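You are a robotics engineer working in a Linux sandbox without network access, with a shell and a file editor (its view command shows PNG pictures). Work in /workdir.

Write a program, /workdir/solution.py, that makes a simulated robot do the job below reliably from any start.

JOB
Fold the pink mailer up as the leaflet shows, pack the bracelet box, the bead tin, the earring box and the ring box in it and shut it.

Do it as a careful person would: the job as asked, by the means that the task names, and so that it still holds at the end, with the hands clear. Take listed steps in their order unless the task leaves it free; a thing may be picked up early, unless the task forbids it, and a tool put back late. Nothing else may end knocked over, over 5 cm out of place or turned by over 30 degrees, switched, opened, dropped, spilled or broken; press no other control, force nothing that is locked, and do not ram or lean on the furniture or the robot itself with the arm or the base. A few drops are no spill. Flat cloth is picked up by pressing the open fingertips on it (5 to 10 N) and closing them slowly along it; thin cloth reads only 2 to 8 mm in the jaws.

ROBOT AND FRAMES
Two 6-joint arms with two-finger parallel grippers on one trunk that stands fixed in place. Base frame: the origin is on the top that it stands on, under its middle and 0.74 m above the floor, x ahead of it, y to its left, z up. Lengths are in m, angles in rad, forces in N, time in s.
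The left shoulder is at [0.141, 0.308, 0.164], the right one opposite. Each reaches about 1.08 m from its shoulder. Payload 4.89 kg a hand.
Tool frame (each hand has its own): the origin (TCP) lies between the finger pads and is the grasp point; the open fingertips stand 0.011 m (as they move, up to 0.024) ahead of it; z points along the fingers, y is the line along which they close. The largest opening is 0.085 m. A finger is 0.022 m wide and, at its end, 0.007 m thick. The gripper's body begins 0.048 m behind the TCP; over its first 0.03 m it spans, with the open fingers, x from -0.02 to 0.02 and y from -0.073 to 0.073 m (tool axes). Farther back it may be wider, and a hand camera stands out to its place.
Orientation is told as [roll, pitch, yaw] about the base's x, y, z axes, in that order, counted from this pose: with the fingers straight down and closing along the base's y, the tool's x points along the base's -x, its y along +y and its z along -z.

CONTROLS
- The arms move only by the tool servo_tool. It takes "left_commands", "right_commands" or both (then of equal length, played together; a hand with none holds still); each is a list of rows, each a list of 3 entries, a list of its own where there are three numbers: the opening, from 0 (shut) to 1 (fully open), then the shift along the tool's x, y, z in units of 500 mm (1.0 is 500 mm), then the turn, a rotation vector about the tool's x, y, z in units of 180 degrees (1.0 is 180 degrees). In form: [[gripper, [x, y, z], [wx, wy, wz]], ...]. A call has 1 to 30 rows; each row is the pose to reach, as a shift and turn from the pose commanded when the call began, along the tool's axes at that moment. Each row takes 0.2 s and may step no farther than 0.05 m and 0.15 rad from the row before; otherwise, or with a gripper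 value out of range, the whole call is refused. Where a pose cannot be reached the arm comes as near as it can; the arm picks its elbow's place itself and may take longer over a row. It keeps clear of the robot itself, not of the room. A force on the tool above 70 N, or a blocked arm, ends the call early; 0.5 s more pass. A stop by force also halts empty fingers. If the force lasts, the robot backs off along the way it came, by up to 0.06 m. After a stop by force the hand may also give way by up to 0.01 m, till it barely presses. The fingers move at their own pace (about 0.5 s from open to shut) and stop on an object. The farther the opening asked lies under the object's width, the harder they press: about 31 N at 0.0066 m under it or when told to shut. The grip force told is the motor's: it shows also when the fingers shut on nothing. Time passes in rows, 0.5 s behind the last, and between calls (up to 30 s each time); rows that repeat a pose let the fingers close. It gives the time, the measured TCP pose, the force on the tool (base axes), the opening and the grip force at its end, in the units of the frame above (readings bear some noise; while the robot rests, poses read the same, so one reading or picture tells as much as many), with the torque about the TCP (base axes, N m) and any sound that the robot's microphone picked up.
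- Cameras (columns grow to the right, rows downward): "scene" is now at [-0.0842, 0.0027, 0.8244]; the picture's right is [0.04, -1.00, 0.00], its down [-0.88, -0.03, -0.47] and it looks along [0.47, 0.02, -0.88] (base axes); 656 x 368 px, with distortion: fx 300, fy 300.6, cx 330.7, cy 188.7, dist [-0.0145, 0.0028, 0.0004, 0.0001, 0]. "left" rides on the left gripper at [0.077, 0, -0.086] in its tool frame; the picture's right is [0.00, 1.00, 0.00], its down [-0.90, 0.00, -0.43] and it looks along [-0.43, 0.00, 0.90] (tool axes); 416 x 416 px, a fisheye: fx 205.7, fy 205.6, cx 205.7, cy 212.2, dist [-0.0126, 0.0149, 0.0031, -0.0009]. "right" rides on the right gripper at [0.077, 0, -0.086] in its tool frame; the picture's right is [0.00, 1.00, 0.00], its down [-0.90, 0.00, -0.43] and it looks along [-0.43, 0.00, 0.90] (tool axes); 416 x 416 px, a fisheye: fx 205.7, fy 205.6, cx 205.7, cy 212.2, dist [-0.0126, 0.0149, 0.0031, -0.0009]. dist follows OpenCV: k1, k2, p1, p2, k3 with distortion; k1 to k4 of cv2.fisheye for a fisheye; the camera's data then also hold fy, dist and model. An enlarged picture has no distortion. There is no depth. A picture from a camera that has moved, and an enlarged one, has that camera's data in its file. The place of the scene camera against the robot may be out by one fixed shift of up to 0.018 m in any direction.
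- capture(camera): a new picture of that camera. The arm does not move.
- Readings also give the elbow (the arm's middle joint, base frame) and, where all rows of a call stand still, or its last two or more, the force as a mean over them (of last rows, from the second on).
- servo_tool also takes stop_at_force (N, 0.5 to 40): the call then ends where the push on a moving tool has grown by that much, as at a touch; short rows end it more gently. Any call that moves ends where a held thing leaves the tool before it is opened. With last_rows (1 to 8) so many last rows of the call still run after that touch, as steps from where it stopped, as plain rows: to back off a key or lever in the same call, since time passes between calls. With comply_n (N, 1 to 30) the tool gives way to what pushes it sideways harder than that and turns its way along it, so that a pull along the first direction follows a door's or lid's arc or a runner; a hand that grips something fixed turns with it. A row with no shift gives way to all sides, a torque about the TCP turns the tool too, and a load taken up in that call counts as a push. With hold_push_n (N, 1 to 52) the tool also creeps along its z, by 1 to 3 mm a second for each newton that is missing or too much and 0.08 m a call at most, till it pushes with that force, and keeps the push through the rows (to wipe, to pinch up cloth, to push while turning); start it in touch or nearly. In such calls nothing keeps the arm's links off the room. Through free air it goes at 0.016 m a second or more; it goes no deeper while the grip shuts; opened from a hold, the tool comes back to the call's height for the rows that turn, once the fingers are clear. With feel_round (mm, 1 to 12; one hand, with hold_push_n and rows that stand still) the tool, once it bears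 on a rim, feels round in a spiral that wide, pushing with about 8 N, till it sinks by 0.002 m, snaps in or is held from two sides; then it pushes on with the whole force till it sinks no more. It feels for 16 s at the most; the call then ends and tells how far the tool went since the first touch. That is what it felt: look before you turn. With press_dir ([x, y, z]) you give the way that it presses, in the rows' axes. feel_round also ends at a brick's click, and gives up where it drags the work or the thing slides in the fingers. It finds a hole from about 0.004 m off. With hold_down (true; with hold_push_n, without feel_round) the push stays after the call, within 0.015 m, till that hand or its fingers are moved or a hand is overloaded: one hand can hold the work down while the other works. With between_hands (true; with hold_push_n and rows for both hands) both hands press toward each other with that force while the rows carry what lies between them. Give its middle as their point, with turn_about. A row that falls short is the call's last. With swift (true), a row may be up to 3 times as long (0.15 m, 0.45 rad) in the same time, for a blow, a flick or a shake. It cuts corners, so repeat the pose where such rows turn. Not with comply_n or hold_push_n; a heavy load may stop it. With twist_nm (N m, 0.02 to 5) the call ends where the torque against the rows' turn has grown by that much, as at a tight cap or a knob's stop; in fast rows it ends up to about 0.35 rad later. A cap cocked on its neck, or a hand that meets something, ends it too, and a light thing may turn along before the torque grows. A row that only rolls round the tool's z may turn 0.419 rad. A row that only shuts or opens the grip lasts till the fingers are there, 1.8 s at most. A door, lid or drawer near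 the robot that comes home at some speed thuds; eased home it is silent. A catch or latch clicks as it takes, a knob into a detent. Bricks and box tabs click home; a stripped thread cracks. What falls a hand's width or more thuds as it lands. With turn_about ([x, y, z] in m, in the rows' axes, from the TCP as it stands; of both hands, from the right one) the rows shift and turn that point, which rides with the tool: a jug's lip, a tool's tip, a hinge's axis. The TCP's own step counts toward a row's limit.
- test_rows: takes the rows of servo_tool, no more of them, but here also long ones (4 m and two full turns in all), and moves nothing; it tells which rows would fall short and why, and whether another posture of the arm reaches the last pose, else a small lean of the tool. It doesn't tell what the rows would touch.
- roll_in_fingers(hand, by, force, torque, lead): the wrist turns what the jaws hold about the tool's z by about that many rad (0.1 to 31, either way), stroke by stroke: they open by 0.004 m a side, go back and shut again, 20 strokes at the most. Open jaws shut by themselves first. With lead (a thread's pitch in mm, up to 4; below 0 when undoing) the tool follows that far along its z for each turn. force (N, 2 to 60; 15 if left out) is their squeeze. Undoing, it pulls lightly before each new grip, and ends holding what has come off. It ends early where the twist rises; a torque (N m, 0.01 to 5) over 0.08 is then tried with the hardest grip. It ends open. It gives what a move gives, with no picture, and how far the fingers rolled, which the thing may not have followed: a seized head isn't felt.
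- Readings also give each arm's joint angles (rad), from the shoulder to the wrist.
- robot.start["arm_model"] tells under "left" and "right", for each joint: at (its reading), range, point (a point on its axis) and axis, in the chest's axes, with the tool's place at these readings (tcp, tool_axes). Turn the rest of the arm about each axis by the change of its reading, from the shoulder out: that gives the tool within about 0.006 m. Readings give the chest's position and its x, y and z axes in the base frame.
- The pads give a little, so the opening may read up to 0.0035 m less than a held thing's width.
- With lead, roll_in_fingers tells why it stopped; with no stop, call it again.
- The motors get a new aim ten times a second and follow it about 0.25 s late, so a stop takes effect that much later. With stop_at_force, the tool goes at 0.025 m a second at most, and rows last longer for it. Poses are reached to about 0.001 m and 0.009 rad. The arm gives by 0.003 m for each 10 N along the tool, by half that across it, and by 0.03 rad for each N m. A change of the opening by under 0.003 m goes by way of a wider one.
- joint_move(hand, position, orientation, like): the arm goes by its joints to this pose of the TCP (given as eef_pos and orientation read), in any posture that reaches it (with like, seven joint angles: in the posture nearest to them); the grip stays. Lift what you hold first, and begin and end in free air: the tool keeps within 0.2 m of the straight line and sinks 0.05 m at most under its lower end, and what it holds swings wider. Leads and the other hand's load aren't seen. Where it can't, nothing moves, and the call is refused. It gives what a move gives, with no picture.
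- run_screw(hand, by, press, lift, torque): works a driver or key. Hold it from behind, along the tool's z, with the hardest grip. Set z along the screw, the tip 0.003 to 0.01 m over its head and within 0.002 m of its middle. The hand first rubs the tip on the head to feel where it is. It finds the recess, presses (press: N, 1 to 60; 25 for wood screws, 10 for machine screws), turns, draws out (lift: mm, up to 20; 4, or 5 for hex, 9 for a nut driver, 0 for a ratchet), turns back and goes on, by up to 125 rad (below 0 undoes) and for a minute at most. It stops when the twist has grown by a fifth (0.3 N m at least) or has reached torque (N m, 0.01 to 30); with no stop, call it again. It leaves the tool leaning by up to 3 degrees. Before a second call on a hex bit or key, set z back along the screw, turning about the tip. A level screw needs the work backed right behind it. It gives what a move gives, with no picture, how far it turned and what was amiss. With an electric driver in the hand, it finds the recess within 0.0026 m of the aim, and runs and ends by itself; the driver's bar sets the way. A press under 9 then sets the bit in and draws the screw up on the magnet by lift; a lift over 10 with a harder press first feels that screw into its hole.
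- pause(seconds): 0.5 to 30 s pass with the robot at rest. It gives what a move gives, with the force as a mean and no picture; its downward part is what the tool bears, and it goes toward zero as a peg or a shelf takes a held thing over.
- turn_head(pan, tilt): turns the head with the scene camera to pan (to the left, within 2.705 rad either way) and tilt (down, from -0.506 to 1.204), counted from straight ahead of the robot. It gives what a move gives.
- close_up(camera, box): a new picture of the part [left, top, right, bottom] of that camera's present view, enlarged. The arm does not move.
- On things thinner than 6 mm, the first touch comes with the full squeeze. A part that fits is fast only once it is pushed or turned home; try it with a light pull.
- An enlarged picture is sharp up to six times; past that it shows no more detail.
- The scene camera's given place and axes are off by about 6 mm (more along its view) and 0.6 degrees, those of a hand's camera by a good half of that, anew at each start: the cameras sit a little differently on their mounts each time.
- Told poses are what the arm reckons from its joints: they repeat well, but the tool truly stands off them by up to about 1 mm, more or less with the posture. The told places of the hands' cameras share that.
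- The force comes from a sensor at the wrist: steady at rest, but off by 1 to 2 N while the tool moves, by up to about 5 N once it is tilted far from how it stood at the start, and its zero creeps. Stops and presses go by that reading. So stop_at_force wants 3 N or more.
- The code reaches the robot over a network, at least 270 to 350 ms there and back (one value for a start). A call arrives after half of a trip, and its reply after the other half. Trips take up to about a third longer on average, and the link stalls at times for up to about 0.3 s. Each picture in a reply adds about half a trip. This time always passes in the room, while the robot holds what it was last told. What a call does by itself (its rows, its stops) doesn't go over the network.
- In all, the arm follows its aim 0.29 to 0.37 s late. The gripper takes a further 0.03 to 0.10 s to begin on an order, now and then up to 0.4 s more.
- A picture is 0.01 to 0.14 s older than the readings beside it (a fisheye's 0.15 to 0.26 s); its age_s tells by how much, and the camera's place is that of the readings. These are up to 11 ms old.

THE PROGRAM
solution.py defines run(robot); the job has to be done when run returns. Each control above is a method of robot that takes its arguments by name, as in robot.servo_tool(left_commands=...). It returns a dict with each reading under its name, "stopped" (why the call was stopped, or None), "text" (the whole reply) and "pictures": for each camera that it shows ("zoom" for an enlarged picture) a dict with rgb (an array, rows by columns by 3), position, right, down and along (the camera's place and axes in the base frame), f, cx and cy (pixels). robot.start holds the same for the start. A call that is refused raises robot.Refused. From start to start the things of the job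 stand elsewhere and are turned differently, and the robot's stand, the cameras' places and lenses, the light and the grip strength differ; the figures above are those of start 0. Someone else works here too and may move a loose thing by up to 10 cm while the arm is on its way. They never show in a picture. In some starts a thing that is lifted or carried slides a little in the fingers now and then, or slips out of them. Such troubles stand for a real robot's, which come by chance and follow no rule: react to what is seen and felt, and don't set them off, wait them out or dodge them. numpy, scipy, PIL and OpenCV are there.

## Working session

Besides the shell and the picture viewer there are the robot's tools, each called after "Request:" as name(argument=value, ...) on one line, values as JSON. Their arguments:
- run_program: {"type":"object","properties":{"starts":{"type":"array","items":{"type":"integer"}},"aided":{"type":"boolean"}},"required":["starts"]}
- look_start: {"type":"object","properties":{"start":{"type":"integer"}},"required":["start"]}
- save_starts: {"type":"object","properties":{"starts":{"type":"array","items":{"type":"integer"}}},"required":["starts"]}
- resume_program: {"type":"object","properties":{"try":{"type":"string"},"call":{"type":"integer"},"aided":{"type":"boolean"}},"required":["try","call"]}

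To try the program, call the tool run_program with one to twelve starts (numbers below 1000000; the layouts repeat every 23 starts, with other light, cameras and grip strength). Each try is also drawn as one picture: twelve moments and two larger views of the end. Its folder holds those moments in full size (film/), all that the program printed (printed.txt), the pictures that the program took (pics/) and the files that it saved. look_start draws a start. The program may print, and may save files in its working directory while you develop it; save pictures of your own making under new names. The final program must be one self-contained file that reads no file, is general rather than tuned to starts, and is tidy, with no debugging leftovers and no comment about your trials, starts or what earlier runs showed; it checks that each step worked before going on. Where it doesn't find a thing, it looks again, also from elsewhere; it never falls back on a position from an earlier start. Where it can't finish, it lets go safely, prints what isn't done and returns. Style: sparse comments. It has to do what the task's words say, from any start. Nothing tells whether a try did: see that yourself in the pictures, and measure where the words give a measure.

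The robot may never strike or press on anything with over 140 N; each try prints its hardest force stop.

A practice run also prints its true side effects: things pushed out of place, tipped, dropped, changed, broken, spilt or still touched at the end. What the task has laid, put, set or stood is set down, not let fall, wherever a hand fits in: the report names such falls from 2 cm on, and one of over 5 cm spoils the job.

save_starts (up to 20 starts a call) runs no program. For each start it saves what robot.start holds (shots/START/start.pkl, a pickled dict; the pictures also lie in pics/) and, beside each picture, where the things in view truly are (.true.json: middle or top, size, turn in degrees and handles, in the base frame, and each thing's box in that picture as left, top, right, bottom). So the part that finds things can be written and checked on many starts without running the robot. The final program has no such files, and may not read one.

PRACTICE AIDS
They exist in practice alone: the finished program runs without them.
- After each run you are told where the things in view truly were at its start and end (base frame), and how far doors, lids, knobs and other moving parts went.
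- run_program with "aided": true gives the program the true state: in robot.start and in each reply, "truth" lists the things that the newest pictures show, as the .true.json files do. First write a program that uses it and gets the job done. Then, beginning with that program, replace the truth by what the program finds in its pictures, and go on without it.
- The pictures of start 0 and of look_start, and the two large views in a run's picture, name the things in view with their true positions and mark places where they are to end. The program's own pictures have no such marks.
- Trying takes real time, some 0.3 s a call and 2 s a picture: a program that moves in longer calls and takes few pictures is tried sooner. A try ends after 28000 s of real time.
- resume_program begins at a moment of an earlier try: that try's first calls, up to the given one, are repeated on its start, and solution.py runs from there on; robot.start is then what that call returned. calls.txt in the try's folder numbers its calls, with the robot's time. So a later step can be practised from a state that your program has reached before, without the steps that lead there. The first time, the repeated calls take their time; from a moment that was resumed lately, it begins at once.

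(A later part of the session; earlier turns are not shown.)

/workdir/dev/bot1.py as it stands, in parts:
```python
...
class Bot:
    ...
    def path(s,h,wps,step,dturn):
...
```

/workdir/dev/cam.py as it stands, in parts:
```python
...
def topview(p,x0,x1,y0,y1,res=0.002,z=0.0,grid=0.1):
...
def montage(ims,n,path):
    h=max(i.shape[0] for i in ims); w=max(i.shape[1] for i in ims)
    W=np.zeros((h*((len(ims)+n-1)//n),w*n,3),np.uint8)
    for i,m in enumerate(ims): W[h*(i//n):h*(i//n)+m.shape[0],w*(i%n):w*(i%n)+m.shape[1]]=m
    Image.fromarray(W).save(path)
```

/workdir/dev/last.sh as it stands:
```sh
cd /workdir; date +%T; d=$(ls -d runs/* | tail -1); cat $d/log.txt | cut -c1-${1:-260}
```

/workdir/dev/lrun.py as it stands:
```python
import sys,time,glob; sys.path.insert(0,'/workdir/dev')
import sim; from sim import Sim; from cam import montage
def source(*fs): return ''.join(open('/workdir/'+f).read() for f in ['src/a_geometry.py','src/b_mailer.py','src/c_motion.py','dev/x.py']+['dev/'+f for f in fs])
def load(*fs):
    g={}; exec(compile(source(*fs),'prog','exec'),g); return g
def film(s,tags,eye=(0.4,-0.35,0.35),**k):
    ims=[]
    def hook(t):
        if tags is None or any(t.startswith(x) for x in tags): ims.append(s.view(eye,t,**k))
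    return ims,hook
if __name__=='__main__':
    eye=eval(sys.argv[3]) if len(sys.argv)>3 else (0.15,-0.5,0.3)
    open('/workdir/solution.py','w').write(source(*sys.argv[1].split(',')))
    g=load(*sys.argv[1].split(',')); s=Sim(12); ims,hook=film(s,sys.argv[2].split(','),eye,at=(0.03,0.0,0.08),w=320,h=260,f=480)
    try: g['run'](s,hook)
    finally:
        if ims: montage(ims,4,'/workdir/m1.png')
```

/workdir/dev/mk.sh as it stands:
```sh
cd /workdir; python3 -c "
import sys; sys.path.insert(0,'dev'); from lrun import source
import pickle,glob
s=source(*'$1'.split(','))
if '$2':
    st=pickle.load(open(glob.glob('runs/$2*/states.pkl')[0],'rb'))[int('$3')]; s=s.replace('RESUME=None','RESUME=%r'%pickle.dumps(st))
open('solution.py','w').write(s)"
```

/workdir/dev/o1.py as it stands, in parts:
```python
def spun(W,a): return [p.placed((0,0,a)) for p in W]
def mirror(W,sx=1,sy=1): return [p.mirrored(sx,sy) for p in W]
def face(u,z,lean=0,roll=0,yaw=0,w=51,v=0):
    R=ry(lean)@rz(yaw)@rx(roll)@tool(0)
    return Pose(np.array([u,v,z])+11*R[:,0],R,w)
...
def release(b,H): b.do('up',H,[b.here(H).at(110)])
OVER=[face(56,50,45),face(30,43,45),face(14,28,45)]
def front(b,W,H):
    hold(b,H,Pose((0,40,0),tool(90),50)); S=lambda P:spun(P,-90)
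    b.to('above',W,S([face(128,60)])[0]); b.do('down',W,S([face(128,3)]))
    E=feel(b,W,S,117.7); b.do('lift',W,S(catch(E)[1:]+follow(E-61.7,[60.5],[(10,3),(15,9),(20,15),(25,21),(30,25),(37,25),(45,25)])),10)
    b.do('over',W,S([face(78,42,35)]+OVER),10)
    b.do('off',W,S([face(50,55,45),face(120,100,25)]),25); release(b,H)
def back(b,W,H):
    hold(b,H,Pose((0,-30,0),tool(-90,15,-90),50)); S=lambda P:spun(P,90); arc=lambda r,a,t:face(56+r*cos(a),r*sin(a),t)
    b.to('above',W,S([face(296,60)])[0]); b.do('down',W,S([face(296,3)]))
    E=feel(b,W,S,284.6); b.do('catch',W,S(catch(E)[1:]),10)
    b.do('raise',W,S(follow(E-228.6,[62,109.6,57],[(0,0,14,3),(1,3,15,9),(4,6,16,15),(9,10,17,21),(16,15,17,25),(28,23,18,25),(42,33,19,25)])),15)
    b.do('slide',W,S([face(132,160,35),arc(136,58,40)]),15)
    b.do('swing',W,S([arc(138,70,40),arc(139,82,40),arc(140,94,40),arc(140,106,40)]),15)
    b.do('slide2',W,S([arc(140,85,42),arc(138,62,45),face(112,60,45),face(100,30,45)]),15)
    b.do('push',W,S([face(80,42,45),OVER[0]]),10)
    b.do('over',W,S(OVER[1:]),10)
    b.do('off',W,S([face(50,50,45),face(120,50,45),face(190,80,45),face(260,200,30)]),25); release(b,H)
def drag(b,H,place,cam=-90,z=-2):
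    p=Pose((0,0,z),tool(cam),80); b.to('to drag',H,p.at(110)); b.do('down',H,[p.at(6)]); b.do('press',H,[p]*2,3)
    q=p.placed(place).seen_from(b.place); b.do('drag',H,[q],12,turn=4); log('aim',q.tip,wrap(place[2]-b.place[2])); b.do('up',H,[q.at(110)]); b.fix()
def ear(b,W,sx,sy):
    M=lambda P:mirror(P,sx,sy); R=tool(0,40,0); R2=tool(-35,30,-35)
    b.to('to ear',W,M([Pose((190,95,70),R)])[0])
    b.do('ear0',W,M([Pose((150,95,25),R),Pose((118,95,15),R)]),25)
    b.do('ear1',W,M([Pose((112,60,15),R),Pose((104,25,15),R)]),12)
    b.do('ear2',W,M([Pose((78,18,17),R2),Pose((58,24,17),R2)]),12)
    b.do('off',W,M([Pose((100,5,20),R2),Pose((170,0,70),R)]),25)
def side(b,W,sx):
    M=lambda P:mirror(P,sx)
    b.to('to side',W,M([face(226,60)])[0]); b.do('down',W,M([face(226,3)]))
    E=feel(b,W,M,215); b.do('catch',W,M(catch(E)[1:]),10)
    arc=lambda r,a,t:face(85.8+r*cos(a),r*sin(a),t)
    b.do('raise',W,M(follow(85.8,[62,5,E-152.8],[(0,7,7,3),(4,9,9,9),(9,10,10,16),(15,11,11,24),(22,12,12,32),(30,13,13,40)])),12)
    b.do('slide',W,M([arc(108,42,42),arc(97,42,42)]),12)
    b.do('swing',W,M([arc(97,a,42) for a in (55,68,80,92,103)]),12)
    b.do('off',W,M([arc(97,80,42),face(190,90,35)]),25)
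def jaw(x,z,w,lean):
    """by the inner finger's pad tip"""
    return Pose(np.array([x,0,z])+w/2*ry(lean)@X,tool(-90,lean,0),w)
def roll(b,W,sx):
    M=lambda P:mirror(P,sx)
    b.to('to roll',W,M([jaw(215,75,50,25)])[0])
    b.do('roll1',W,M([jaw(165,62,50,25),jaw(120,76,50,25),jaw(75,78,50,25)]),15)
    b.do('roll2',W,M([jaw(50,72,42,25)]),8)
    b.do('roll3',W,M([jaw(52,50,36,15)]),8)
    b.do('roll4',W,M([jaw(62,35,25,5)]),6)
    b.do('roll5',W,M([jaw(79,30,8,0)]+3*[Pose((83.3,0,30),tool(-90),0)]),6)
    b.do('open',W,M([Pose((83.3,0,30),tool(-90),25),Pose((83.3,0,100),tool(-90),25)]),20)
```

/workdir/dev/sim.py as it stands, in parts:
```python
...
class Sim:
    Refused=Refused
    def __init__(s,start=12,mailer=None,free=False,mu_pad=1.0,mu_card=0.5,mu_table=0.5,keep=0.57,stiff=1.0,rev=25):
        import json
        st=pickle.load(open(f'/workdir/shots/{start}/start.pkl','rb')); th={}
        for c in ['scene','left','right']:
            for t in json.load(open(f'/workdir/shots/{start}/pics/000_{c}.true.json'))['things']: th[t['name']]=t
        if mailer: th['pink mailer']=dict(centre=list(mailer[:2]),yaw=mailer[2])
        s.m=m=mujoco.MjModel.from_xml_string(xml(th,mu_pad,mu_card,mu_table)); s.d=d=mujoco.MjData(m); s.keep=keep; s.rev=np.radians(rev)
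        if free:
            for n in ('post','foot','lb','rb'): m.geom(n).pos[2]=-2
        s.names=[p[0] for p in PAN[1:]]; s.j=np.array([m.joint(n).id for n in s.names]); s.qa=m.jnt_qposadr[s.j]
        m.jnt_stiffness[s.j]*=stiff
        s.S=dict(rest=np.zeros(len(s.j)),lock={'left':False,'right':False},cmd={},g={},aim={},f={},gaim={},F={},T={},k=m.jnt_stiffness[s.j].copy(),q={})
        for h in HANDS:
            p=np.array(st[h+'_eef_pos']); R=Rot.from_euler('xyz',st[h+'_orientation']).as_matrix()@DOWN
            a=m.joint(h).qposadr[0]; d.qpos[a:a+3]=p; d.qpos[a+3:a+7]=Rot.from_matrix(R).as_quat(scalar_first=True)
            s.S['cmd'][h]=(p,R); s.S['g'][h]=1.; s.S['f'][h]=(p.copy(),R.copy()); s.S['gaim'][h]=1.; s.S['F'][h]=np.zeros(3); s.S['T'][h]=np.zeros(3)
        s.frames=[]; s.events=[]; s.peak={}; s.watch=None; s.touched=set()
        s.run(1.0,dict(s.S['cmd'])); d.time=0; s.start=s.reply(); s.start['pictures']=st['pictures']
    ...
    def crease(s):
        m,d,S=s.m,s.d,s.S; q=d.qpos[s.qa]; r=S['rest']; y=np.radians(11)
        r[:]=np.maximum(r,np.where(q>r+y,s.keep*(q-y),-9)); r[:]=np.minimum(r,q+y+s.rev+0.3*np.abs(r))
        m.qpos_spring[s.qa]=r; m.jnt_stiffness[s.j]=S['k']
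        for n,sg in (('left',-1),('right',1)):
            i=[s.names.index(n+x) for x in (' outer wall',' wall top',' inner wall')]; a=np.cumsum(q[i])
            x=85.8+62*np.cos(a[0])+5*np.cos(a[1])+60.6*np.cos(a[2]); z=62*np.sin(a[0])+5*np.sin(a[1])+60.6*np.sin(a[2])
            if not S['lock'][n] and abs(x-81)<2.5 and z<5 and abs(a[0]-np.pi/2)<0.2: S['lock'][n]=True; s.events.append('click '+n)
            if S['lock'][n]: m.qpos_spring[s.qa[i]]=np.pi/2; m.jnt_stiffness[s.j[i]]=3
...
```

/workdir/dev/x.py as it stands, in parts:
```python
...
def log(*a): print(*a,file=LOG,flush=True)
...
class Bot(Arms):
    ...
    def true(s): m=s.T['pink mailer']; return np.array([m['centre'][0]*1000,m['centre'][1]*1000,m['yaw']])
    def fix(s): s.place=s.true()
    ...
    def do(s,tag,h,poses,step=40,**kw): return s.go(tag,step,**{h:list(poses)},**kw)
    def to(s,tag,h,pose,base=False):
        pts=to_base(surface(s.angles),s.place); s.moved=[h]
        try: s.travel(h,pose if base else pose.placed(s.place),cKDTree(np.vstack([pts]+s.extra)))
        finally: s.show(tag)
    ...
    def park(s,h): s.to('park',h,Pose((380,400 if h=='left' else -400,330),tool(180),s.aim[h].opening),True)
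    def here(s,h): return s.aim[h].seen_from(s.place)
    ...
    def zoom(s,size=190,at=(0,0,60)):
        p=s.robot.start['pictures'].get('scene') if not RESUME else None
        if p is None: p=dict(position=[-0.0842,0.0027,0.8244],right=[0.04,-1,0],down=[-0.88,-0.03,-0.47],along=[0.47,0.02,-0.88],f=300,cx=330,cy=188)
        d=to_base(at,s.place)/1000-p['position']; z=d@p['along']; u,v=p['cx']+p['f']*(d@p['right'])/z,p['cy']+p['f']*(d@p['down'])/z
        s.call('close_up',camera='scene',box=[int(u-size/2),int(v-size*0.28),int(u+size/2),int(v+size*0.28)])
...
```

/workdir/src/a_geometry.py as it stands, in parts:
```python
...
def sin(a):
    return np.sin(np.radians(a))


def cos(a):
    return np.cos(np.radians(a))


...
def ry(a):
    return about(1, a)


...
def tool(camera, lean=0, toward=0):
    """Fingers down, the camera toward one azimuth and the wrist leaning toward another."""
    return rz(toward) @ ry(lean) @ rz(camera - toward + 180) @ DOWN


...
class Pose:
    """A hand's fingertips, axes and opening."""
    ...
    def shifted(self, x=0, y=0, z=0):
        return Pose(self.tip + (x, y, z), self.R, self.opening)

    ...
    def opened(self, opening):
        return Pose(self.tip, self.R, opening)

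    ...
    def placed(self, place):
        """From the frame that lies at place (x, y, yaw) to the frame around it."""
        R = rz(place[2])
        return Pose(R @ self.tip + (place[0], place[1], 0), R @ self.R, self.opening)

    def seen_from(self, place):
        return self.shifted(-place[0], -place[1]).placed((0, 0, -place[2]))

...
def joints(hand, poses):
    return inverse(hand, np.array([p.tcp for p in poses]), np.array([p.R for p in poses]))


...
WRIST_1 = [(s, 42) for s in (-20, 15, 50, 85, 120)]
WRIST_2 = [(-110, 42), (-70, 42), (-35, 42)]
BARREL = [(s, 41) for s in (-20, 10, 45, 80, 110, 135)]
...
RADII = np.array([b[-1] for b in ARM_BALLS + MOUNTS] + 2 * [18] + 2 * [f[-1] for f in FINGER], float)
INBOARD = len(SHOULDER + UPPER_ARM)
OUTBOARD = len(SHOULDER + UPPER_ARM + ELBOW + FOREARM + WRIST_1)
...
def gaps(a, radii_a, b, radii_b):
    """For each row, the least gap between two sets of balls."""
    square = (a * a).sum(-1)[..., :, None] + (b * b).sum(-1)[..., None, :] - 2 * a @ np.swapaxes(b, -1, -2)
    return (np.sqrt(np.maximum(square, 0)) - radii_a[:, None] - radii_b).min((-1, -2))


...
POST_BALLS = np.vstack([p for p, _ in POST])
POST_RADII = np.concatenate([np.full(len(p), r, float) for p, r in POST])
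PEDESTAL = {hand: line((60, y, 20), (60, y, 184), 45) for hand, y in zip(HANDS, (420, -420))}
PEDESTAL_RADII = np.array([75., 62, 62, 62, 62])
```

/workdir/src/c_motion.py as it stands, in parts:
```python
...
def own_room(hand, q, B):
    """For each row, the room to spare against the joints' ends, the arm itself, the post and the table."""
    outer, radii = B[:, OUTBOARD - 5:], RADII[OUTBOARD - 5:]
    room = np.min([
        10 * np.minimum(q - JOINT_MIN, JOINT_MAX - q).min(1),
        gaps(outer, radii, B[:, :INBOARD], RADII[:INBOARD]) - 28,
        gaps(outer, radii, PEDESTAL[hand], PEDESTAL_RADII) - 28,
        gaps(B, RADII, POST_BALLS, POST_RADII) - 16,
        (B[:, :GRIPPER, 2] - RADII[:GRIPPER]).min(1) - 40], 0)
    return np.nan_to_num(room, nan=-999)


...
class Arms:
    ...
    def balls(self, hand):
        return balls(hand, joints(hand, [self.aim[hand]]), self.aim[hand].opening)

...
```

```bash
cd /workdir
python3 - <<'EOF'
s=open('dev/o1.py').read()
a=s.index("def drag("); z=s.index("def ear(")
s=s[:a]+'''def on_front(x,cam,lean,w,r=27): return Pose((x,-56-r*sin(lean),0.9+r*cos(lean)),tool(cam,lean,-90),w)
def grab(b,H,x,cam,lean=12):
    b.to('to grab',H,on_front(x,cam,lean,36,110)); b.do('straddle',H,[on_front(x,cam,lean,36)],25); b.do('pinch',H,[on_front(x,cam,lean,0)]*3,10)
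def carry(b,H,place):
    p=b.here(H); q=p.placed(place).seen_from(b.place); b.do('carry',H,[p.shifted(z=3),q.shifted(z=3),q],25,turn=6); log('true',b.true(),'aim',place); b.place=np.array(place,float)
def let_go(b,H):
    p=b.here(H).opened(30); b.do('let go',H,[p,p,p.shifted(*(-90*p.R[:,2]))],30)
'''+s[z:]
open('dev/o1.py','w').write(s)
EOF
cat > dev/r1.py <<'EOF'
def script(b):
    front(b,'left','right'); b.park('right')
    grab(b,'left',0,0); carry(b,'left',(290,-150,90)); let_go(b,'left'); b.fix()
    back(b,'right','left'); b.park('left')
    grab(b,'right',-35,180)
    ear(b,'left',1,-1); ear(b,'left',1,1)
    b.do('upright',"right",[on_front(-35,180,0,0)],turn=4)
    side(b,'left',1); roll(b,'left',1)
    b.park('left'); let_go(b,'right'); b.park('right'); b.zoom()
EOF
python3 dev/lrun.py o1.py,r1.py x 2>&1 | tail -1; cat log.txt | grep -v "feel\|touch" | sed -n '/to grab/,$p' | cut -c1-110 | awk 'NR<8||NR>24'
```

```text
17 to grab t34/6 [0 1 1 0]   | l[  0 -79 108] F[ 0. -0. -0.]
18 straddle t36/6 [0 1 1 0]   | l[  0 -62  27] F[ 0. -0. -0.]
19 pinch t38/7 [0 0 1 0]   | l[  0 -62  27] F[-0.  -0.1  0.7]
20 carry t39/7 [-20 -42 1 -3]   | l[ -23 -104   27] F[ 0.2 -0.1  0.6]
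true [ 289.9 -149.9   90. ] aim (290, -150, 90)
21 let go t41/7 [0 0 1 0]   | l[  0 -80 115] F[ 0. -0.  0.]
22 to hold t44/8 [0 0 1 0]   | l[  0 -30 110] F[ 0. -0.  0.]
44 straddle t95/15 [0 -2 1 0]   | r[-35 -62  27] F[-0.  0.  0.]
45 pinch t96/15 [0 0 1 0]   | r[-35 -62  27] F[-0.   0.1 -0.1]
46 to ear t100/15 [0 -0 1 0]   | l[190 -95  70] F[-0. -0.  0.]
47 ear0 t101/16 [0 0 1 0]   | l[118 -95  15] F[-0. -0.  0.]
48 ear1 t103/16 [-0 -0 1 0]  rfe=73 | l[104 -25  15] F[ 0.8 -0.  -0. ]
49 ear2 t106/16 [-0 -0 1 0]  rfe=139 | l[ 58 -24  17] F[ 1.1  0.8 -0. ]
50 off t108/17 [-0 -0 1 0]  rfe=73 | l[170   0  70] F[ 0.  0. -0.]
51 to ear t109/17 [-0 -0 1 0]   | l[190  95  70] F[ 0.  0. -0.]
52 ear0 t111/17 [-0 -0 1 0]   | l[118  95  15] F[ 0.  0. -0.]
53 ear1 t113/17 [-0 -0 1 -0]  bw=83 rbe=73 | l[104  25  15] F[0.7 0.4 0.3]
54 ear2 t115/18 [-1 -0 1 0]  bw=73 rbe=137 rfe=116 | l[58 24 17] F[1.7 0.3 0.9]
55 off t117/18 [-1 -0 1 0]  rbe=72 rfe=73 | l[170   0  70] F[ 0.  0. -0.]
56 upright t119/18 [-1 -0 1 0]  fw=90 | r[-35 -56  28] F[-0.   0.3  0.2]
57 to side t121/19 [-1 -0 1 0]   | l[237   0  60] F[ 0.  0. -0.]
58 down t122/19 [-1 -0 1 0]   | l[237   0   3] F[ 0.  0. -0.]
59 low t123/19 [-1 -0 1 0]   | l[230   1   0] F[ 0.  0. -0.]
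edge 212.14160450686816
67 catch t133/20 [-2 0 1 0]  riw=3 rwt=3 | l[224  -1   3] F[ 2.1 -0.2  0.1]
68 raise t136/21 [-2 -0 1 0]  rwt=6 | l[182  -1  72] F[ 0.  0. -0.]
69 slide t137/21 [-2 -0 1 0]   | l[166   0  58] F[ 0.  0. -0.]
70 swing t140/22 [-2 -0 1 0]   | l[72  0 87] F[ 0.  0. -0.]
71 off t142/22 [-2 0 1 0]   | l[199   0  84] F[ 0.  0. -0.]
72 to roll t145/22 [-2 -0 1 0] 1  | l[238   0  64] F[ 0.  0. -0.]
73 roll1 t148/23 [-2 -0 1 0] 1  | l[98  0 67] F[ 0.  0. -0.]
74 roll2 t149/23 [-1 -0 1 0] 1  | l[69  0 63] F[ 0.  0. -0.]
75 roll3 t151/23 [-2 -0 2 -0] 1  | l[70  0 46] F[0.3 1.1 1.4]
76 roll4 t152/23 [-2 -0 1 -0] 1 rfe=70 | l[74  0 34] F[0.  0.2 0.1]
77 roll5 t154/24 [-2 -0 1 0] 1 rfe=73 | l[83  0 30] F[0. 0. 0.]
78 open t156/24 [-2 -0 1 0] 1  | l[ 83   0 100] F[-0.  0. -0.]
80 park t162/25 [-2 -0 2 0] 1  | l[550 -90 330] F[-0.  0. -0.]
81 let go t164/25 [-1 0 1 0]  fw=79 | r[-35 -56 118] F[-0. -0. -0.]
82 park t167/25 [-1 0 1 0]   | r[-250  -90  330] F[-0. -0. -0.]
```

```bash
cd /workdir && python3 - <<'EOF'
s=open('dev/o1.py').read()
a=s.index("def side("); z=s.index("def jaw(")
s=s[:a]+'''def tilted(p,sx,a):
    c=np.array([-85.8*sx,0,0]); R=ry(-sx*a); return Pose(c+R@(p.tip-c),R@p.R,p.opening)
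def side(b,W,H,sx):
    M=lambda P:mirror(P,sx); p=b.here(H); arc=lambda r,a,t:face(85.8+r*cos(a),r*sin(a),t)
    b.do('tilt',H,[tilted(p,sx,11)],turn=4)
    b.to('to side',W,M([face(250,60,40)])[0]); b.do('under',W,M([face(230,24,40),face(200,22,40)]),20)
    b.do('untilt',H,[p],turn=4)
    b.do('raise',W,M([arc(112,a,t) for a,t in ((16,42),(24,45),(32,45))]),12)
    b.do('slide',W,M([arc(105,38,45),arc(97,42,45)]),12)
    b.do('swing',W,M([arc(97,a,42) for a in (55,68,80,92,103)]),12)
    b.do('off',W,M([arc(97,80,42),face(190,90,35)]),25)
'''+s[z:]
s=s.replace("def roll(b,W,sx):","def roll(b,W,H,sx,up):").replace("    b.do('roll3'","    b.do('upright',H,[up],turn=4)\n    b.do('roll3'")
open('dev/o1.py','w').write(s)
EOF
cat > dev/r1.py <<'EOF'
def script(b):
    front(b,'left','right'); b.park('right')
    grab(b,'left',0,0); carry(b,'left',(290,-150,90)); let_go(b,'left'); b.fix()
    back(b,'right','left'); b.park('left')
    grab(b,'right',-35,180)
    ear(b,'left',1,-1); ear(b,'left',1,1)
    b.do('lean',"right",[on_front(-35,180,18,0)],turn=4)
    side(b,'left','right',1); roll(b,'left','right',1,on_front(-35,180,2,0))
    b.park('left'); let_go(b,'right'); b.park('right'); b.zoom()
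EOF
python3 dev/lrun.py o1.py,r1.py x 2>&1 | tail -1; cat log.txt | grep -v "feel" | sed -n '/lean/,$p' | cut -c1-130
```

```text
56 lean t119/15 [-1 -0 1 0]  fw=72 | r[-35 -64  26] F[ 0.   0.1 -0.2]
57 tilt t120/16 [-8 1 14 2] 5 lwt=3 row=-3 | r[-41 -64  36] F[-0.1  0.  -0.2]
58 to side t121/16 [-8 1 12 2] 5  | l[258   0  53] F[ 0.  0. -0.]
59 under t123/16 [-10 1 10 2] 4 fw=70 | l[208   0  15] F[0. 0. 0.]
60 untilt t124/16 [-1 -0 2 0]  fw=72 lwt=0 row=0 | r[-35 -64  27] F[-0.1 -0.1  0.2]
61 raise t126/16 [-1 -0 1 0]   | l[189   0  52] F[0. 0. 0.]
62 slide t128/16 [-1 -0 1 0]   | l[166   0  57] F[0. 0. 0.]
63 swing t130/17 [-1 -0 1 0]   | l[72  0 87] F[0. 0. 0.]
64 off t132/17 [-1 -0 1 0]   | l[199   0  84] F[0. 0. 0.]
65 to roll t135/17 [-1 -0 1 0]   | l[238   0  64] F[0. 0. 0.]
66 roll1 t139/18 [-1 -0 1 0]   | l[98  0 67] F[0. 0. 0.]
67 roll2 t140/18 [-1 -0 1 0]   | l[69  0 63] F[0. 0. 0.]
68 upright t142/18 [-1 -0 1 0]  fw=88 | r[-35 -57  28] F[-0.1 -0.6  0. ]
69 roll3 t143/18 [-1 -0 1 0]   | l[69  0 45] F[0. 0. 0.]
70 roll4 t145/19 [-1 -0 1 0]   | l[74  0 34] F[0. 0. 0.]
71 roll5 t146/19 [-1 0 1 0]   | l[83  0 30] F[0. 0. 0.]
72 open t148/19 [-1 -0 1 0]   | l[ 83   0 100] F[-0.  0. -0.]
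74 park t154/20 [-1 -0 1 0] 1  | l[550 -90 330] F[-0.  0. -0.]
75 let go t156/20 [-1 -0 1 0]  fw=79 | r[-35 -60 118] F[ 0. -0. -0.]
76 park t159/20 [-1 -0 1 0]   | r[-250  -90  330] F[ 0. -0. -0.]
```

```bash
cd /workdir && sed -i "s/M(\[face(230,24,40),face(200,22,40)\])/M([face(230,20,42),face(196,18,42)])/" dev/o1.py && dev/mk.sh o1.py,r1.py
```

```text
(no output)
```

Request:
run_program(starts=[12], aided=true)

```text
start 12: the program ran to its end; ended at 86 s after 37 calls; force stops 0; side effects: order box is still touched; order box lid is still touched; picture: runs/019_start12/film.png
truly, at the start (base frame, m): pink mailer middle [0.247, -0.132, 0.001], turned 93.0 degrees; bracelet box middle [0.273, 0.222, 0.016], turned -104.0 degrees; pink mailer inside top [0.243, -0.133, 0.002], turned 93.0 degrees; bead tin middle [0.198, 0.238, 0.017], turned -107.0 degrees; earring box middle [0.12, 0.255, 0.017], turned -98.0 degrees; ring box middle [0.042, 0.273, 0.017], turned -106.0 degrees; pink mailer right front ear middle [0.327, -0.02, 0.001], turned to -0.0 degrees (shut 90.0, open 0.0); pink mailer front wall middle [0.334, -0.128, 0.001], turned to 0.0 degrees (shut 90.0, open 0.0); pink mailer right outer wall middle [0.242, -0.016, 0.001], turned to -0.0 degrees (shut 90.0, open 0.0); pink mailer right wall top middle [0.24, 0.018, 0.001], turned to 0.0 degrees (shut 90.0, open 0.0); pink mailer left front ear middle [0.338, -0.236, 0.001], turned to -0.0 degrees (shut 90.0, open 0.0); pink mailer right inner wall middle [0.239, 0.051, 0.001], turned to 0.0 degrees (shut 90.0, open 0.0); pink mailer left outer wall middle [0.253, -0.249, 0.001], turned to -0.0 degrees (shut 90.0, open 0.0); pink mailer right back ear middle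 [0.157, -0.028, 0.001], turned to 0.0 degrees (shut 90.0, open 0.0); pink mailer back wall middle [0.16, -0.137, 0.001], turned to -0.0 degrees (shut 90.0, open 0.0); pink mailer left wall top middle [0.255, -0.283, 0.001], turned to 0.0 degrees (shut 90.0, open 0.0)
truly, at the end (base frame, m): pink mailer middle [0.292, -0.152, 0.001], turned 90.0 degrees; bracelet box middle [0.273, 0.222, 0.016], turned -104.0 degrees; pink mailer inside top [0.288, -0.152, 0.002], turned 90.0 degrees; bead tin middle [0.198, 0.238, 0.017], turned -107.0 degrees; earring box middle [0.12, 0.255, 0.017], turned -98.0 degrees; ring box middle [0.042, 0.273, 0.017], turned -106.0 degrees; pink mailer front wall middle [0.355, -0.152, 0.031], turned to 77.0 degrees (shut 90.0, open 0.0); pink mailer lid middle [0.169, -0.153, 0.091], turned to 33.8 degrees (shut 90.0, open 0.0); pink mailer back wall middle [0.211, -0.153, 0.02], turned to 37.9 degrees (shut 90.0, open 0.0); pink mailer right lid wing middle [0.169, -0.052, 0.092], turned to 0.0 degrees (shut 90.0, open 0.0); pink mailer left lid wing middle [0.169, -0.253, 0.092], turned to 0.1 degrees (shut 90.0, open 0.0); pink mailer left front ear middle [0.357, -0.26, 0.029], turned to -5.7 degrees (shut 90.0, open 0.0); pink mailer right front ear middle [0.357, -0.044, 0.029], turned to -5.7 degrees (shut 90.0, open 0.0); pink mailer tuck flap middle [0.144, -0.153, 0.17], turned to 0.6 degrees (shut 90.0, open 0.0); pink mailer left outer wall middle [0.292, -0.269, 0.001], turned to 0.1 degrees (shut 90.0, open 0.0); pink mailer right back ear middle [0.212, -0.044, 0.019], turned to 0.0 degrees (shut 90.0, open 0.0)
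truly, parts that move: pink mailer right front ear turns from 90 (shut) to 0 (open) degrees: -0 at the start, -19.8 to -0 on the way, -5.7 at the end; pink mailer front wall turns from 90 (shut) to 0 (open) degrees: 0 at the start, 0 to 147.3 on the way, 77 at the end; pink mailer right outer wall turns from 90 (shut) to 0 (open) degrees: -0 at the start, -0 to -0 on the way, 0 at the end; pink mailer right wall top turns from 90 (shut) to 0 (open) degrees: 0 at the start, 0 to 0 on the way, -0 at the end; pink mailer left front ear turns from 90 (shut) to 0 (open) degrees: -0 at the start, -19.8 to -0 on the way, -5.7 at the end; pink mailer right inner wall turns from 90 (shut) to 0 (open) degrees: 0 at the start, 0 to 0 on the way, -0 at the end; pink mailer left outer wall turns from 90 (shut) to 0 (open) degrees: -0 at the start, -0 to 0.2 on the way, 0.1 at the end; pink mailer right back ear turns from 90 (shut) to 0 (open) degrees: 0 at the start, 0 to 0 on the way, 0 at the end
```

```bash
cd /workdir && dev/last.sh 150
```

```text
21:47:31
1 to hold t2/2 [0 0 1 0]   | r[  0  40 110] F[ 0.3 -0.1  0.1]
2 hold t4/4 [0 0 1 0]   | r[ 0 40  6] F[ 0.5 -0.1  0. ]
3 press t7/6 [-2 -1 1 0]   | r[ 0 40  2] F[-0.7  3.5 14.9]
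5 above t15/19 [-2 -1 1 0]   | l[   1 -138   60] F[ 0.5 -0.5 -0.9]
6 down t16/21 [-2 -1 1 0]   | l[   0 -139    3] F[-0.2  0.2  0.6]
7 low t18/23 [-2 -1 1 0]   | l[   1 -132    0] F[0.4 0.3 0.6]
8 feel t19/25 [-2 -1 1 0]   | l[   1 -131    0] F[0.5 0.8 0.2]
9 feel t20/27 [-2 -1 1 0]   | l[   1 -131    0] F[0.4 0.2 0.2]
10 feel t21/28 [-2 -1 1 0]   | l[   1 -131    0] F[ 0.8 -1.6  0.1]
edge 118.18471281883103
11 lift t25/34 [-2 -1 1 0]  fw=45 | l[   0 -109   32] F[ 0.4 -3.6 -0.2]
12 over t29/41 [-2 -1 1 0]  fw=147 lfe=-20 rfe=-20 | l[  0 -26  23] F[  0.6 -12.1   8.7]
14 off t33/47 [-2 -1 1 0]  fw=77 lfe=-6 rfe=-6 | l[   1 -129   95] F[ 0.3  0.1 -0.3]
    > stopped in row 4 (left hand): the held thing left the tool; the commanded pose is now the measured one
15 up t34/48 [-2 -1 1 0]   | r[  0  40 110] F[-0.1  0.3 -0.3]
16 park t37/50 [-2 -1 1 0]   | r[-274 -118  330] F[ 0.2 -0.4 -0.6]
17 to grab t41/54 [-2 -1 1 0]   | l[  0 -78 108] F[-0.1 -0.2  0.3]
18 straddle t42/55 [-2 -1 1 0]   | l[  0 -61  27] F[-0.2 -0.1  0.5]
19 pinch t45/59 [-2 1 1 0]   | l[  0 -60  27] F[ 0.4 -0.   0.4]
20 carry t46/63 [-22 -42 1 -3]   | l[ -23 -103   27] F[0.2 0.7 1. ]
true [ 290. -152.   90.] aim (290, -150, 90)
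21 let go t49/65 [-2 -0 1 0]   | l[  0 -80 115] F[-0.7  0.7 -0.3]
22 to hold t53/69 [0 0 1 0]   | l[  0 -30 110] F[-0.   0.4  1.3]
23 hold t54/71 [0 0 1 0]   | l[  1 -29   6] F[-0.2 -0.4  0.9]
24 press t56/74 [0 0 1 0]   | l[  0 -29   4] F[ 2.1  3.6 17.3]
25 above t60/80 [0 0 1 0]   | r[  0 307  60] F[0.2 0.2 0.6]
26 down t62/84 [0 0 1 0]   | r[ -1 307   3] F[ 0.2 -0.7  0.4]
27 low t63/87 [0 0 1 0]   | r[ -1 300   0] F[-0.6  1.5  2.3]
28 feel t64/89 [0 0 1 0]   | r[ -1 300   0] F[-0.6  1.5  2.2]
29 feel t66/90 [0 0 1 0]   | r[ -1 298   0] F[-0.6  0.7  0.6]
30 feel t67/93 [0 0 1 0]   | r[ -1 298   0] F[-0.2  0.1  0. ]
31 feel t68/95 [0 0 1 0]   | r[  0 297   0] F[-0.1  0.4 -0.1]
32 feel t69/96 [0 0 1 0]   | r[ -1 296   0] F[0.7 2.7 0.4]
edge 283.34000000000003
33 catch t72/101 [0 -1 1 0]   | r[  1 295   3] F[-0.2  4.1  0. ]
34 raise t77/110 [0 -2 1 0]  bw=62 l=12 tf=4 | r[  1 134 193] F[-0.2  1.   0.6]
35 slide t80/115 [0 -2 1 0]  bw=32 l=44 tf=1 | r[  0 137 108] F[ 0.4 -0.5  3.2]
36 swing t82/119 [0 -2 1 0]  bw=71 l=57 | r[  0  27 127] F[-0.1  0.3  2.5]
37 slide2 t86/127 [0 -2 1 0]  bw=38 l=34 | r[  0 115  41] F[-0.   0.3  3.1]
    > right hand out of reach, approached as far as the arm can: row 15 (row 15: the arm would meet the robot's body; short by 0.009 m and 0.0 rad)
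FAILED a move fell short: out of reach
```

```bash
cd /workdir && python3 - <<'EOF'
s=open('dev/sim.py').read()
s=s.replace("m.qpos_spring[s.qa]=r; m.jnt_stiffness[s.j]=S['k']","top=S['top']; top[:]=np.maximum(top,np.abs(q)); m.qpos_spring[s.qa]=r; m.jnt_stiffness[s.j]=S['k']/0.13*0.08*(1+s.hard*top)/np.maximum(y,top-s.keep*(top-y))")
s=s.replace("s.S=dict(rest=","s.hard=hard; s.S=dict(top=np.zeros(len(s.j)),rest=").replace("rev=25):","rev=25,hard=0.3):").replace("mu_pad=1.0,mu_card=0.5,mu_table=0.5","mu_pad=1.2,mu_card=0.6,mu_table=0.8")
s=s.replace("r[:]=np.minimum(r,q+y+s.rev+0.3*np.abs(r))","r[:]=np.minimum(r,np.where(q<-y,np.minimum(0.3*S['top'],9)*np.clip(1+q/1.0,0,1)+s.keep*(q+y),np.maximum(q,0)+np.maximum(y,0.43*S['top'])))")
open('dev/sim.py','w').write(s)
EOF
python3 dev/lrun.py o1.py,r1.py x 2>&1 | tail -1; cat log.txt | grep -v "feel\|touch" | sed -n '/catch/,/off/p' | cut -c1-130 | head -12
python3 - <<'EOF'
import sys,pickle; sys.path.insert(0,'/workdir/dev')
from lrun import *
g=load('o1.py'); globals().update(g)
st=pickle.load(open('/workdir/runs/019_start12/states.pkl','rb'))[37]
for p in (Pose(*st['aim']['right']),spun([face(100,30,45)],90)[0].placed(st['place'])):
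    q=joints('right',[p]); B=balls('right',q,51); O=B[0,OUTBOARD-5:]; r=RADII[OUTBOARD-5:]
    D=np.linalg.norm(O[:,None]-B[0,:INBOARD],axis=-1)-r[:,None]-RADII[:INBOARD]; E=np.linalg.norm(O[:,None]-PEDESTAL['right'],axis=-1)-r[:,None]-PEDESTAL_RADII
    print(q,D.min(),np.unravel_index(D.argmin(),D.shape),E.min(),np.unravel_index(E.argmin(),E.shape),gaps(B,RADII,POST_BALLS,POST_RADII))
EOF
```

```text
32 catch t60/8 [0 -1 1 0]   | r[  1 296   3] F[ 0.1  3.9 -0. ]
33 raise t65/8 [0 -1 1 0]  bw=45 l=35 tf=4 | r[  1 135 194] F[ 0.   0.5 -0.1]
34 slide t67/9 [0 -1 1 0]  bw=37 tf=-0 | r[  0 137 109] F[-0.   1.2  0.7]
35 swing t70/9 [0 -2 1 0]  bw=87 l=33 | r[  0  26 128] F[-0.   0.9 -0.3]
36 slide2 t74/9 [0 -2 1 0]  bw=46 l=19 | r[  0 108  22] F[-0.   0.2  0. ]
37 push t76/10 [0 -2 1 0]  bw=88 | r[ 0 64 42] F[-0.   2.2 -2.1]
38 over t78/10 [0 -3 1 0]  bw=143 lbe=-11 l=-48 rbe=-11 | r[ 0 25 24] F[-0.3 11.7 14.8]
39 off t81/10 [0 -3 1 0]  bw=70 lbe=-0 l=-21 rbe=-0 | r[  0 270 195] F[ 0.  0. -0.]
[[ 76.    7.9 159.2 180.6 133.4  70.5]] 37.07596203621077 (np.int64(5), np.int64(3)) 43.99660121303353 (np.int64(0), np.int64(4)) [76.7]
[[ 74.3  15.8 160.  191.  132.9  68.3]] 32.318678151962445 (np.int64(5), np.int64(1)) 40.75906734762276 (np.int64(0), np.int64(4)) [80.7]
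```

```bash
cd /workdir && python3 - <<'EOF'
s=open('src/a_geometry.py').read()
s=s.replace("WRIST_2 = [(-110, 42), (-70, 42), (-35, 42)]","WRIST_2 = [(-122, 42), (-78, 42), (-38, 42)]")
open('src/a_geometry.py','w').write(s)
s=open('src/c_motion.py').read()
s=s.replace("RADII[:INBOARD]) - 28","RADII[:INBOARD]) - 30")
open('src/c_motion.py','w').write(s)
s=open('dev/o1.py').read()
a=s.index("    b.do('slide',W,S("); z=s.index("    b.do('over',W,S(OVER[1:])")
s=s[:a]+'''    b.do('swing',W,S([arc(212,a,30) for a in (72,82,93,104)]),25)
    b.do('drop',W,S([arc(212,a,30) for a in (85,65,52)]+[face(240,150,40),face(215,90,45),face(160,14,45)]),30)
    b.do('wedge',W,S([face(130,16,45),face(112,26,45),face(96,34,45)]),10)
    b.do('push',W,S([face(78,44,45),OVER[0]]),10)
'''+s[z:]
s=s.replace("OVER=[face(56,50,45),face(30,43,45),face(14,28,45)]","OVER=[face(56,50,45),face(30,43,45),face(16,31,45)]")
open('dev/o1.py','w').write(s)
EOF
sed -i 's/(290,-150,90)/(290,-115,100)/' dev/r1.py; python3 dev/lrun.py o1.py,r1.py x 2>&1 | tail -1; cat log.txt | grep -v "feel" | sed -n '/catch/,/off/p' | cut -c1-130 | head -16; grep tight log.txt
sed -i "s/    front(b,'left','right'); b.park('right')/    if not RESUME: front(b,'left','right'); b.park('right')/" dev/r1.py; dev/mk.sh o1.py,r1.py 019 16
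```

```text
32 catch t60/8 [-0 -1 1 0]   | r[  1 296   3] F[0.1 4.  0. ]
33 raise t65/9 [-0 -1 1 0]  bw=45 l=35 tf=4 | r[  1 135 194] F[ 0.   0.5 -0.1]
34 swing t67/9 [-0 -1 1 0]  bw=77 | r[  0  14 200] F[ 0.   0.6 -0.1]
    tight drop right own -16 other 29
35 drop t71/9 [-0 -1 1 0]  bw=32 l=14 tf=-0 | r[  0 169   8] F[0.  2.6 6.1]
    tight wedge right own -20 other 118
36 wedge t74/10 [-0 -1 1 0]  bw=47 l=21 | r[  0 104  26] F[-0.   0.3  0. ]
    > touch lid/right box, right box/tuck flap
    tight push right own -19 other 80
37 push t76/10 [-0 -2 1 0]  bw=89 l=17 | r[ 0 64 42] F[-0.   2.3 -1.6]
    > touch lid/right box
    tight over right own -10 other 39
38 over t77/10 [-0 -3 1 0]  bw=136 lbe=-6 l=-37 rbe=-6 | r[ 0 27 27] F[-0.8 12.5 11.8]
    > touch left box/lid
    tight off right own -19 other 57
    tight drop right own -16 other 29
    tight wedge right own -20 other 118
    tight push right own -19 other 80
    tight over right own -10 other 39
    tight off right own -19 other 57
    tight off left own -4 other 84
```

```bash
cd /workdir && python3 - <<'EOF'
import json,numpy as np
for s in range(23):
    th={}
    for c in ['scene','left','right']:
        for t in json.load(open(f'shots/{s}/pics/000_{c}.true.json'))['things']: th[t['name']]=t
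    f=lambda t:'(%d,%d,%d)'%(t['centre'][0]*1000,t['centre'][1]*1000,t['yaw'])
    o=[n for n in th if not n.startswith('pink mailer') and n not in('bead tin','earring box')]
    print(s,f(th['pink mailer']),*[n[:5]+f(th[n]) for n in sorted(o) if 'centre' in th[n] and 'yaw' in th[n]])
EOF
python3 - <<'EOF'
import sys; sys.path.insert(0,'/workdir/dev')
from cam import *
ims=[]
for s in (1,6,9,13,17,0,2,4,14,22):
    im=topview(load(f'/workdir/shots/{s}/pics/000_scene.png'),-0.2,0.6,-0.5,0.5,0.004); cv2.putText(im,str(s),(3,14),0,0.5,(255,255,255),2); ims.append(im)
montage(ims,5,'/workdir/m1.png')
EOF
```

```text
0 (221,-152,120) brace(246,276,-80) ring (14,227,-82)
1 (56,175,-106) brace(130,-206,96) maile(494,173,-79) order(250,-190,98) ring (364,-174,94)
2 (246,-152,81) brace(286,389,-20) order(248,273,-18) ring (212,164,-22)
3 (41,151,-83) brace(276,-382,-165) maile(496,154,-90) order(241,-266,-163) ring (207,-156,-167)
4 (216,-151,66) brace(246,231,-100) ring (11,264,-102)
5 (96,150,-95) brace(308,-281,-89) maile(490,128,-101) ring (72,-292,-91)
6 (98,136,-87) brace(371,-264,-98) maile(477,163,-88) ring (135,-241,-100)
7 (43,153,-78) brace(212,-79,18) maile(459,148,-91) ring (292,-302,16)
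8 (234,-122,89) brace(261,361,-18) order(227,244,-16) ring (195,134,-20)
9 (45,180,-87) brace(199,-238,41) maile(482,166,-99) order(283,-327,43) ring (362,-410,39)
10 (45,178,-72) brace(187,-261,106) maile(454,167,-84) ring (412,-186,104)
11 (94,168,-83) brace(74,-210,96) maile(477,128,-89) ring (309,-179,94)
12 (247,-132,93) brace(273,222,-104) ring (42,273,-106)
13 (44,156,-96) brace(330,-282,-95) maile(479,149,-99) order(208,-276,-93) ring (93,-270,-97)
14 (221,-121,57) brace(244,267,-96) order(123,276,-94) ring (8,285,-98)
15 (74,153,-85) brace(356,-277,-112) maile(476,170,-92) order(242,-235,-110) ring (134,-195,-114)
16 (237,-131,103) brace(283,395,-11) order(265,274,-9) ring (247,161,-13)
17 (71,172,-111) brace(57,-227,91) maile(478,119,-107) ring (293,-213,89)
18 (78,163,-60) brace(100,-240,111) maile(470,181,-78) ring (318,-146,109)
19 (217,-123,87) brace(213,387,-1) ring (215,150,-3)
20 (85,157,-73) brace(235,-159,-3) maile(480,179,-94) order(233,-281,-1) ring (232,-396,-5)
21 (73,159,-81) brace(150,-289,83) maile(456,127,-99) order(271,-301,85) ring (386,-312,81)
22 (217,-175,79) brace(8,267,64) ring (225,172,62)
```

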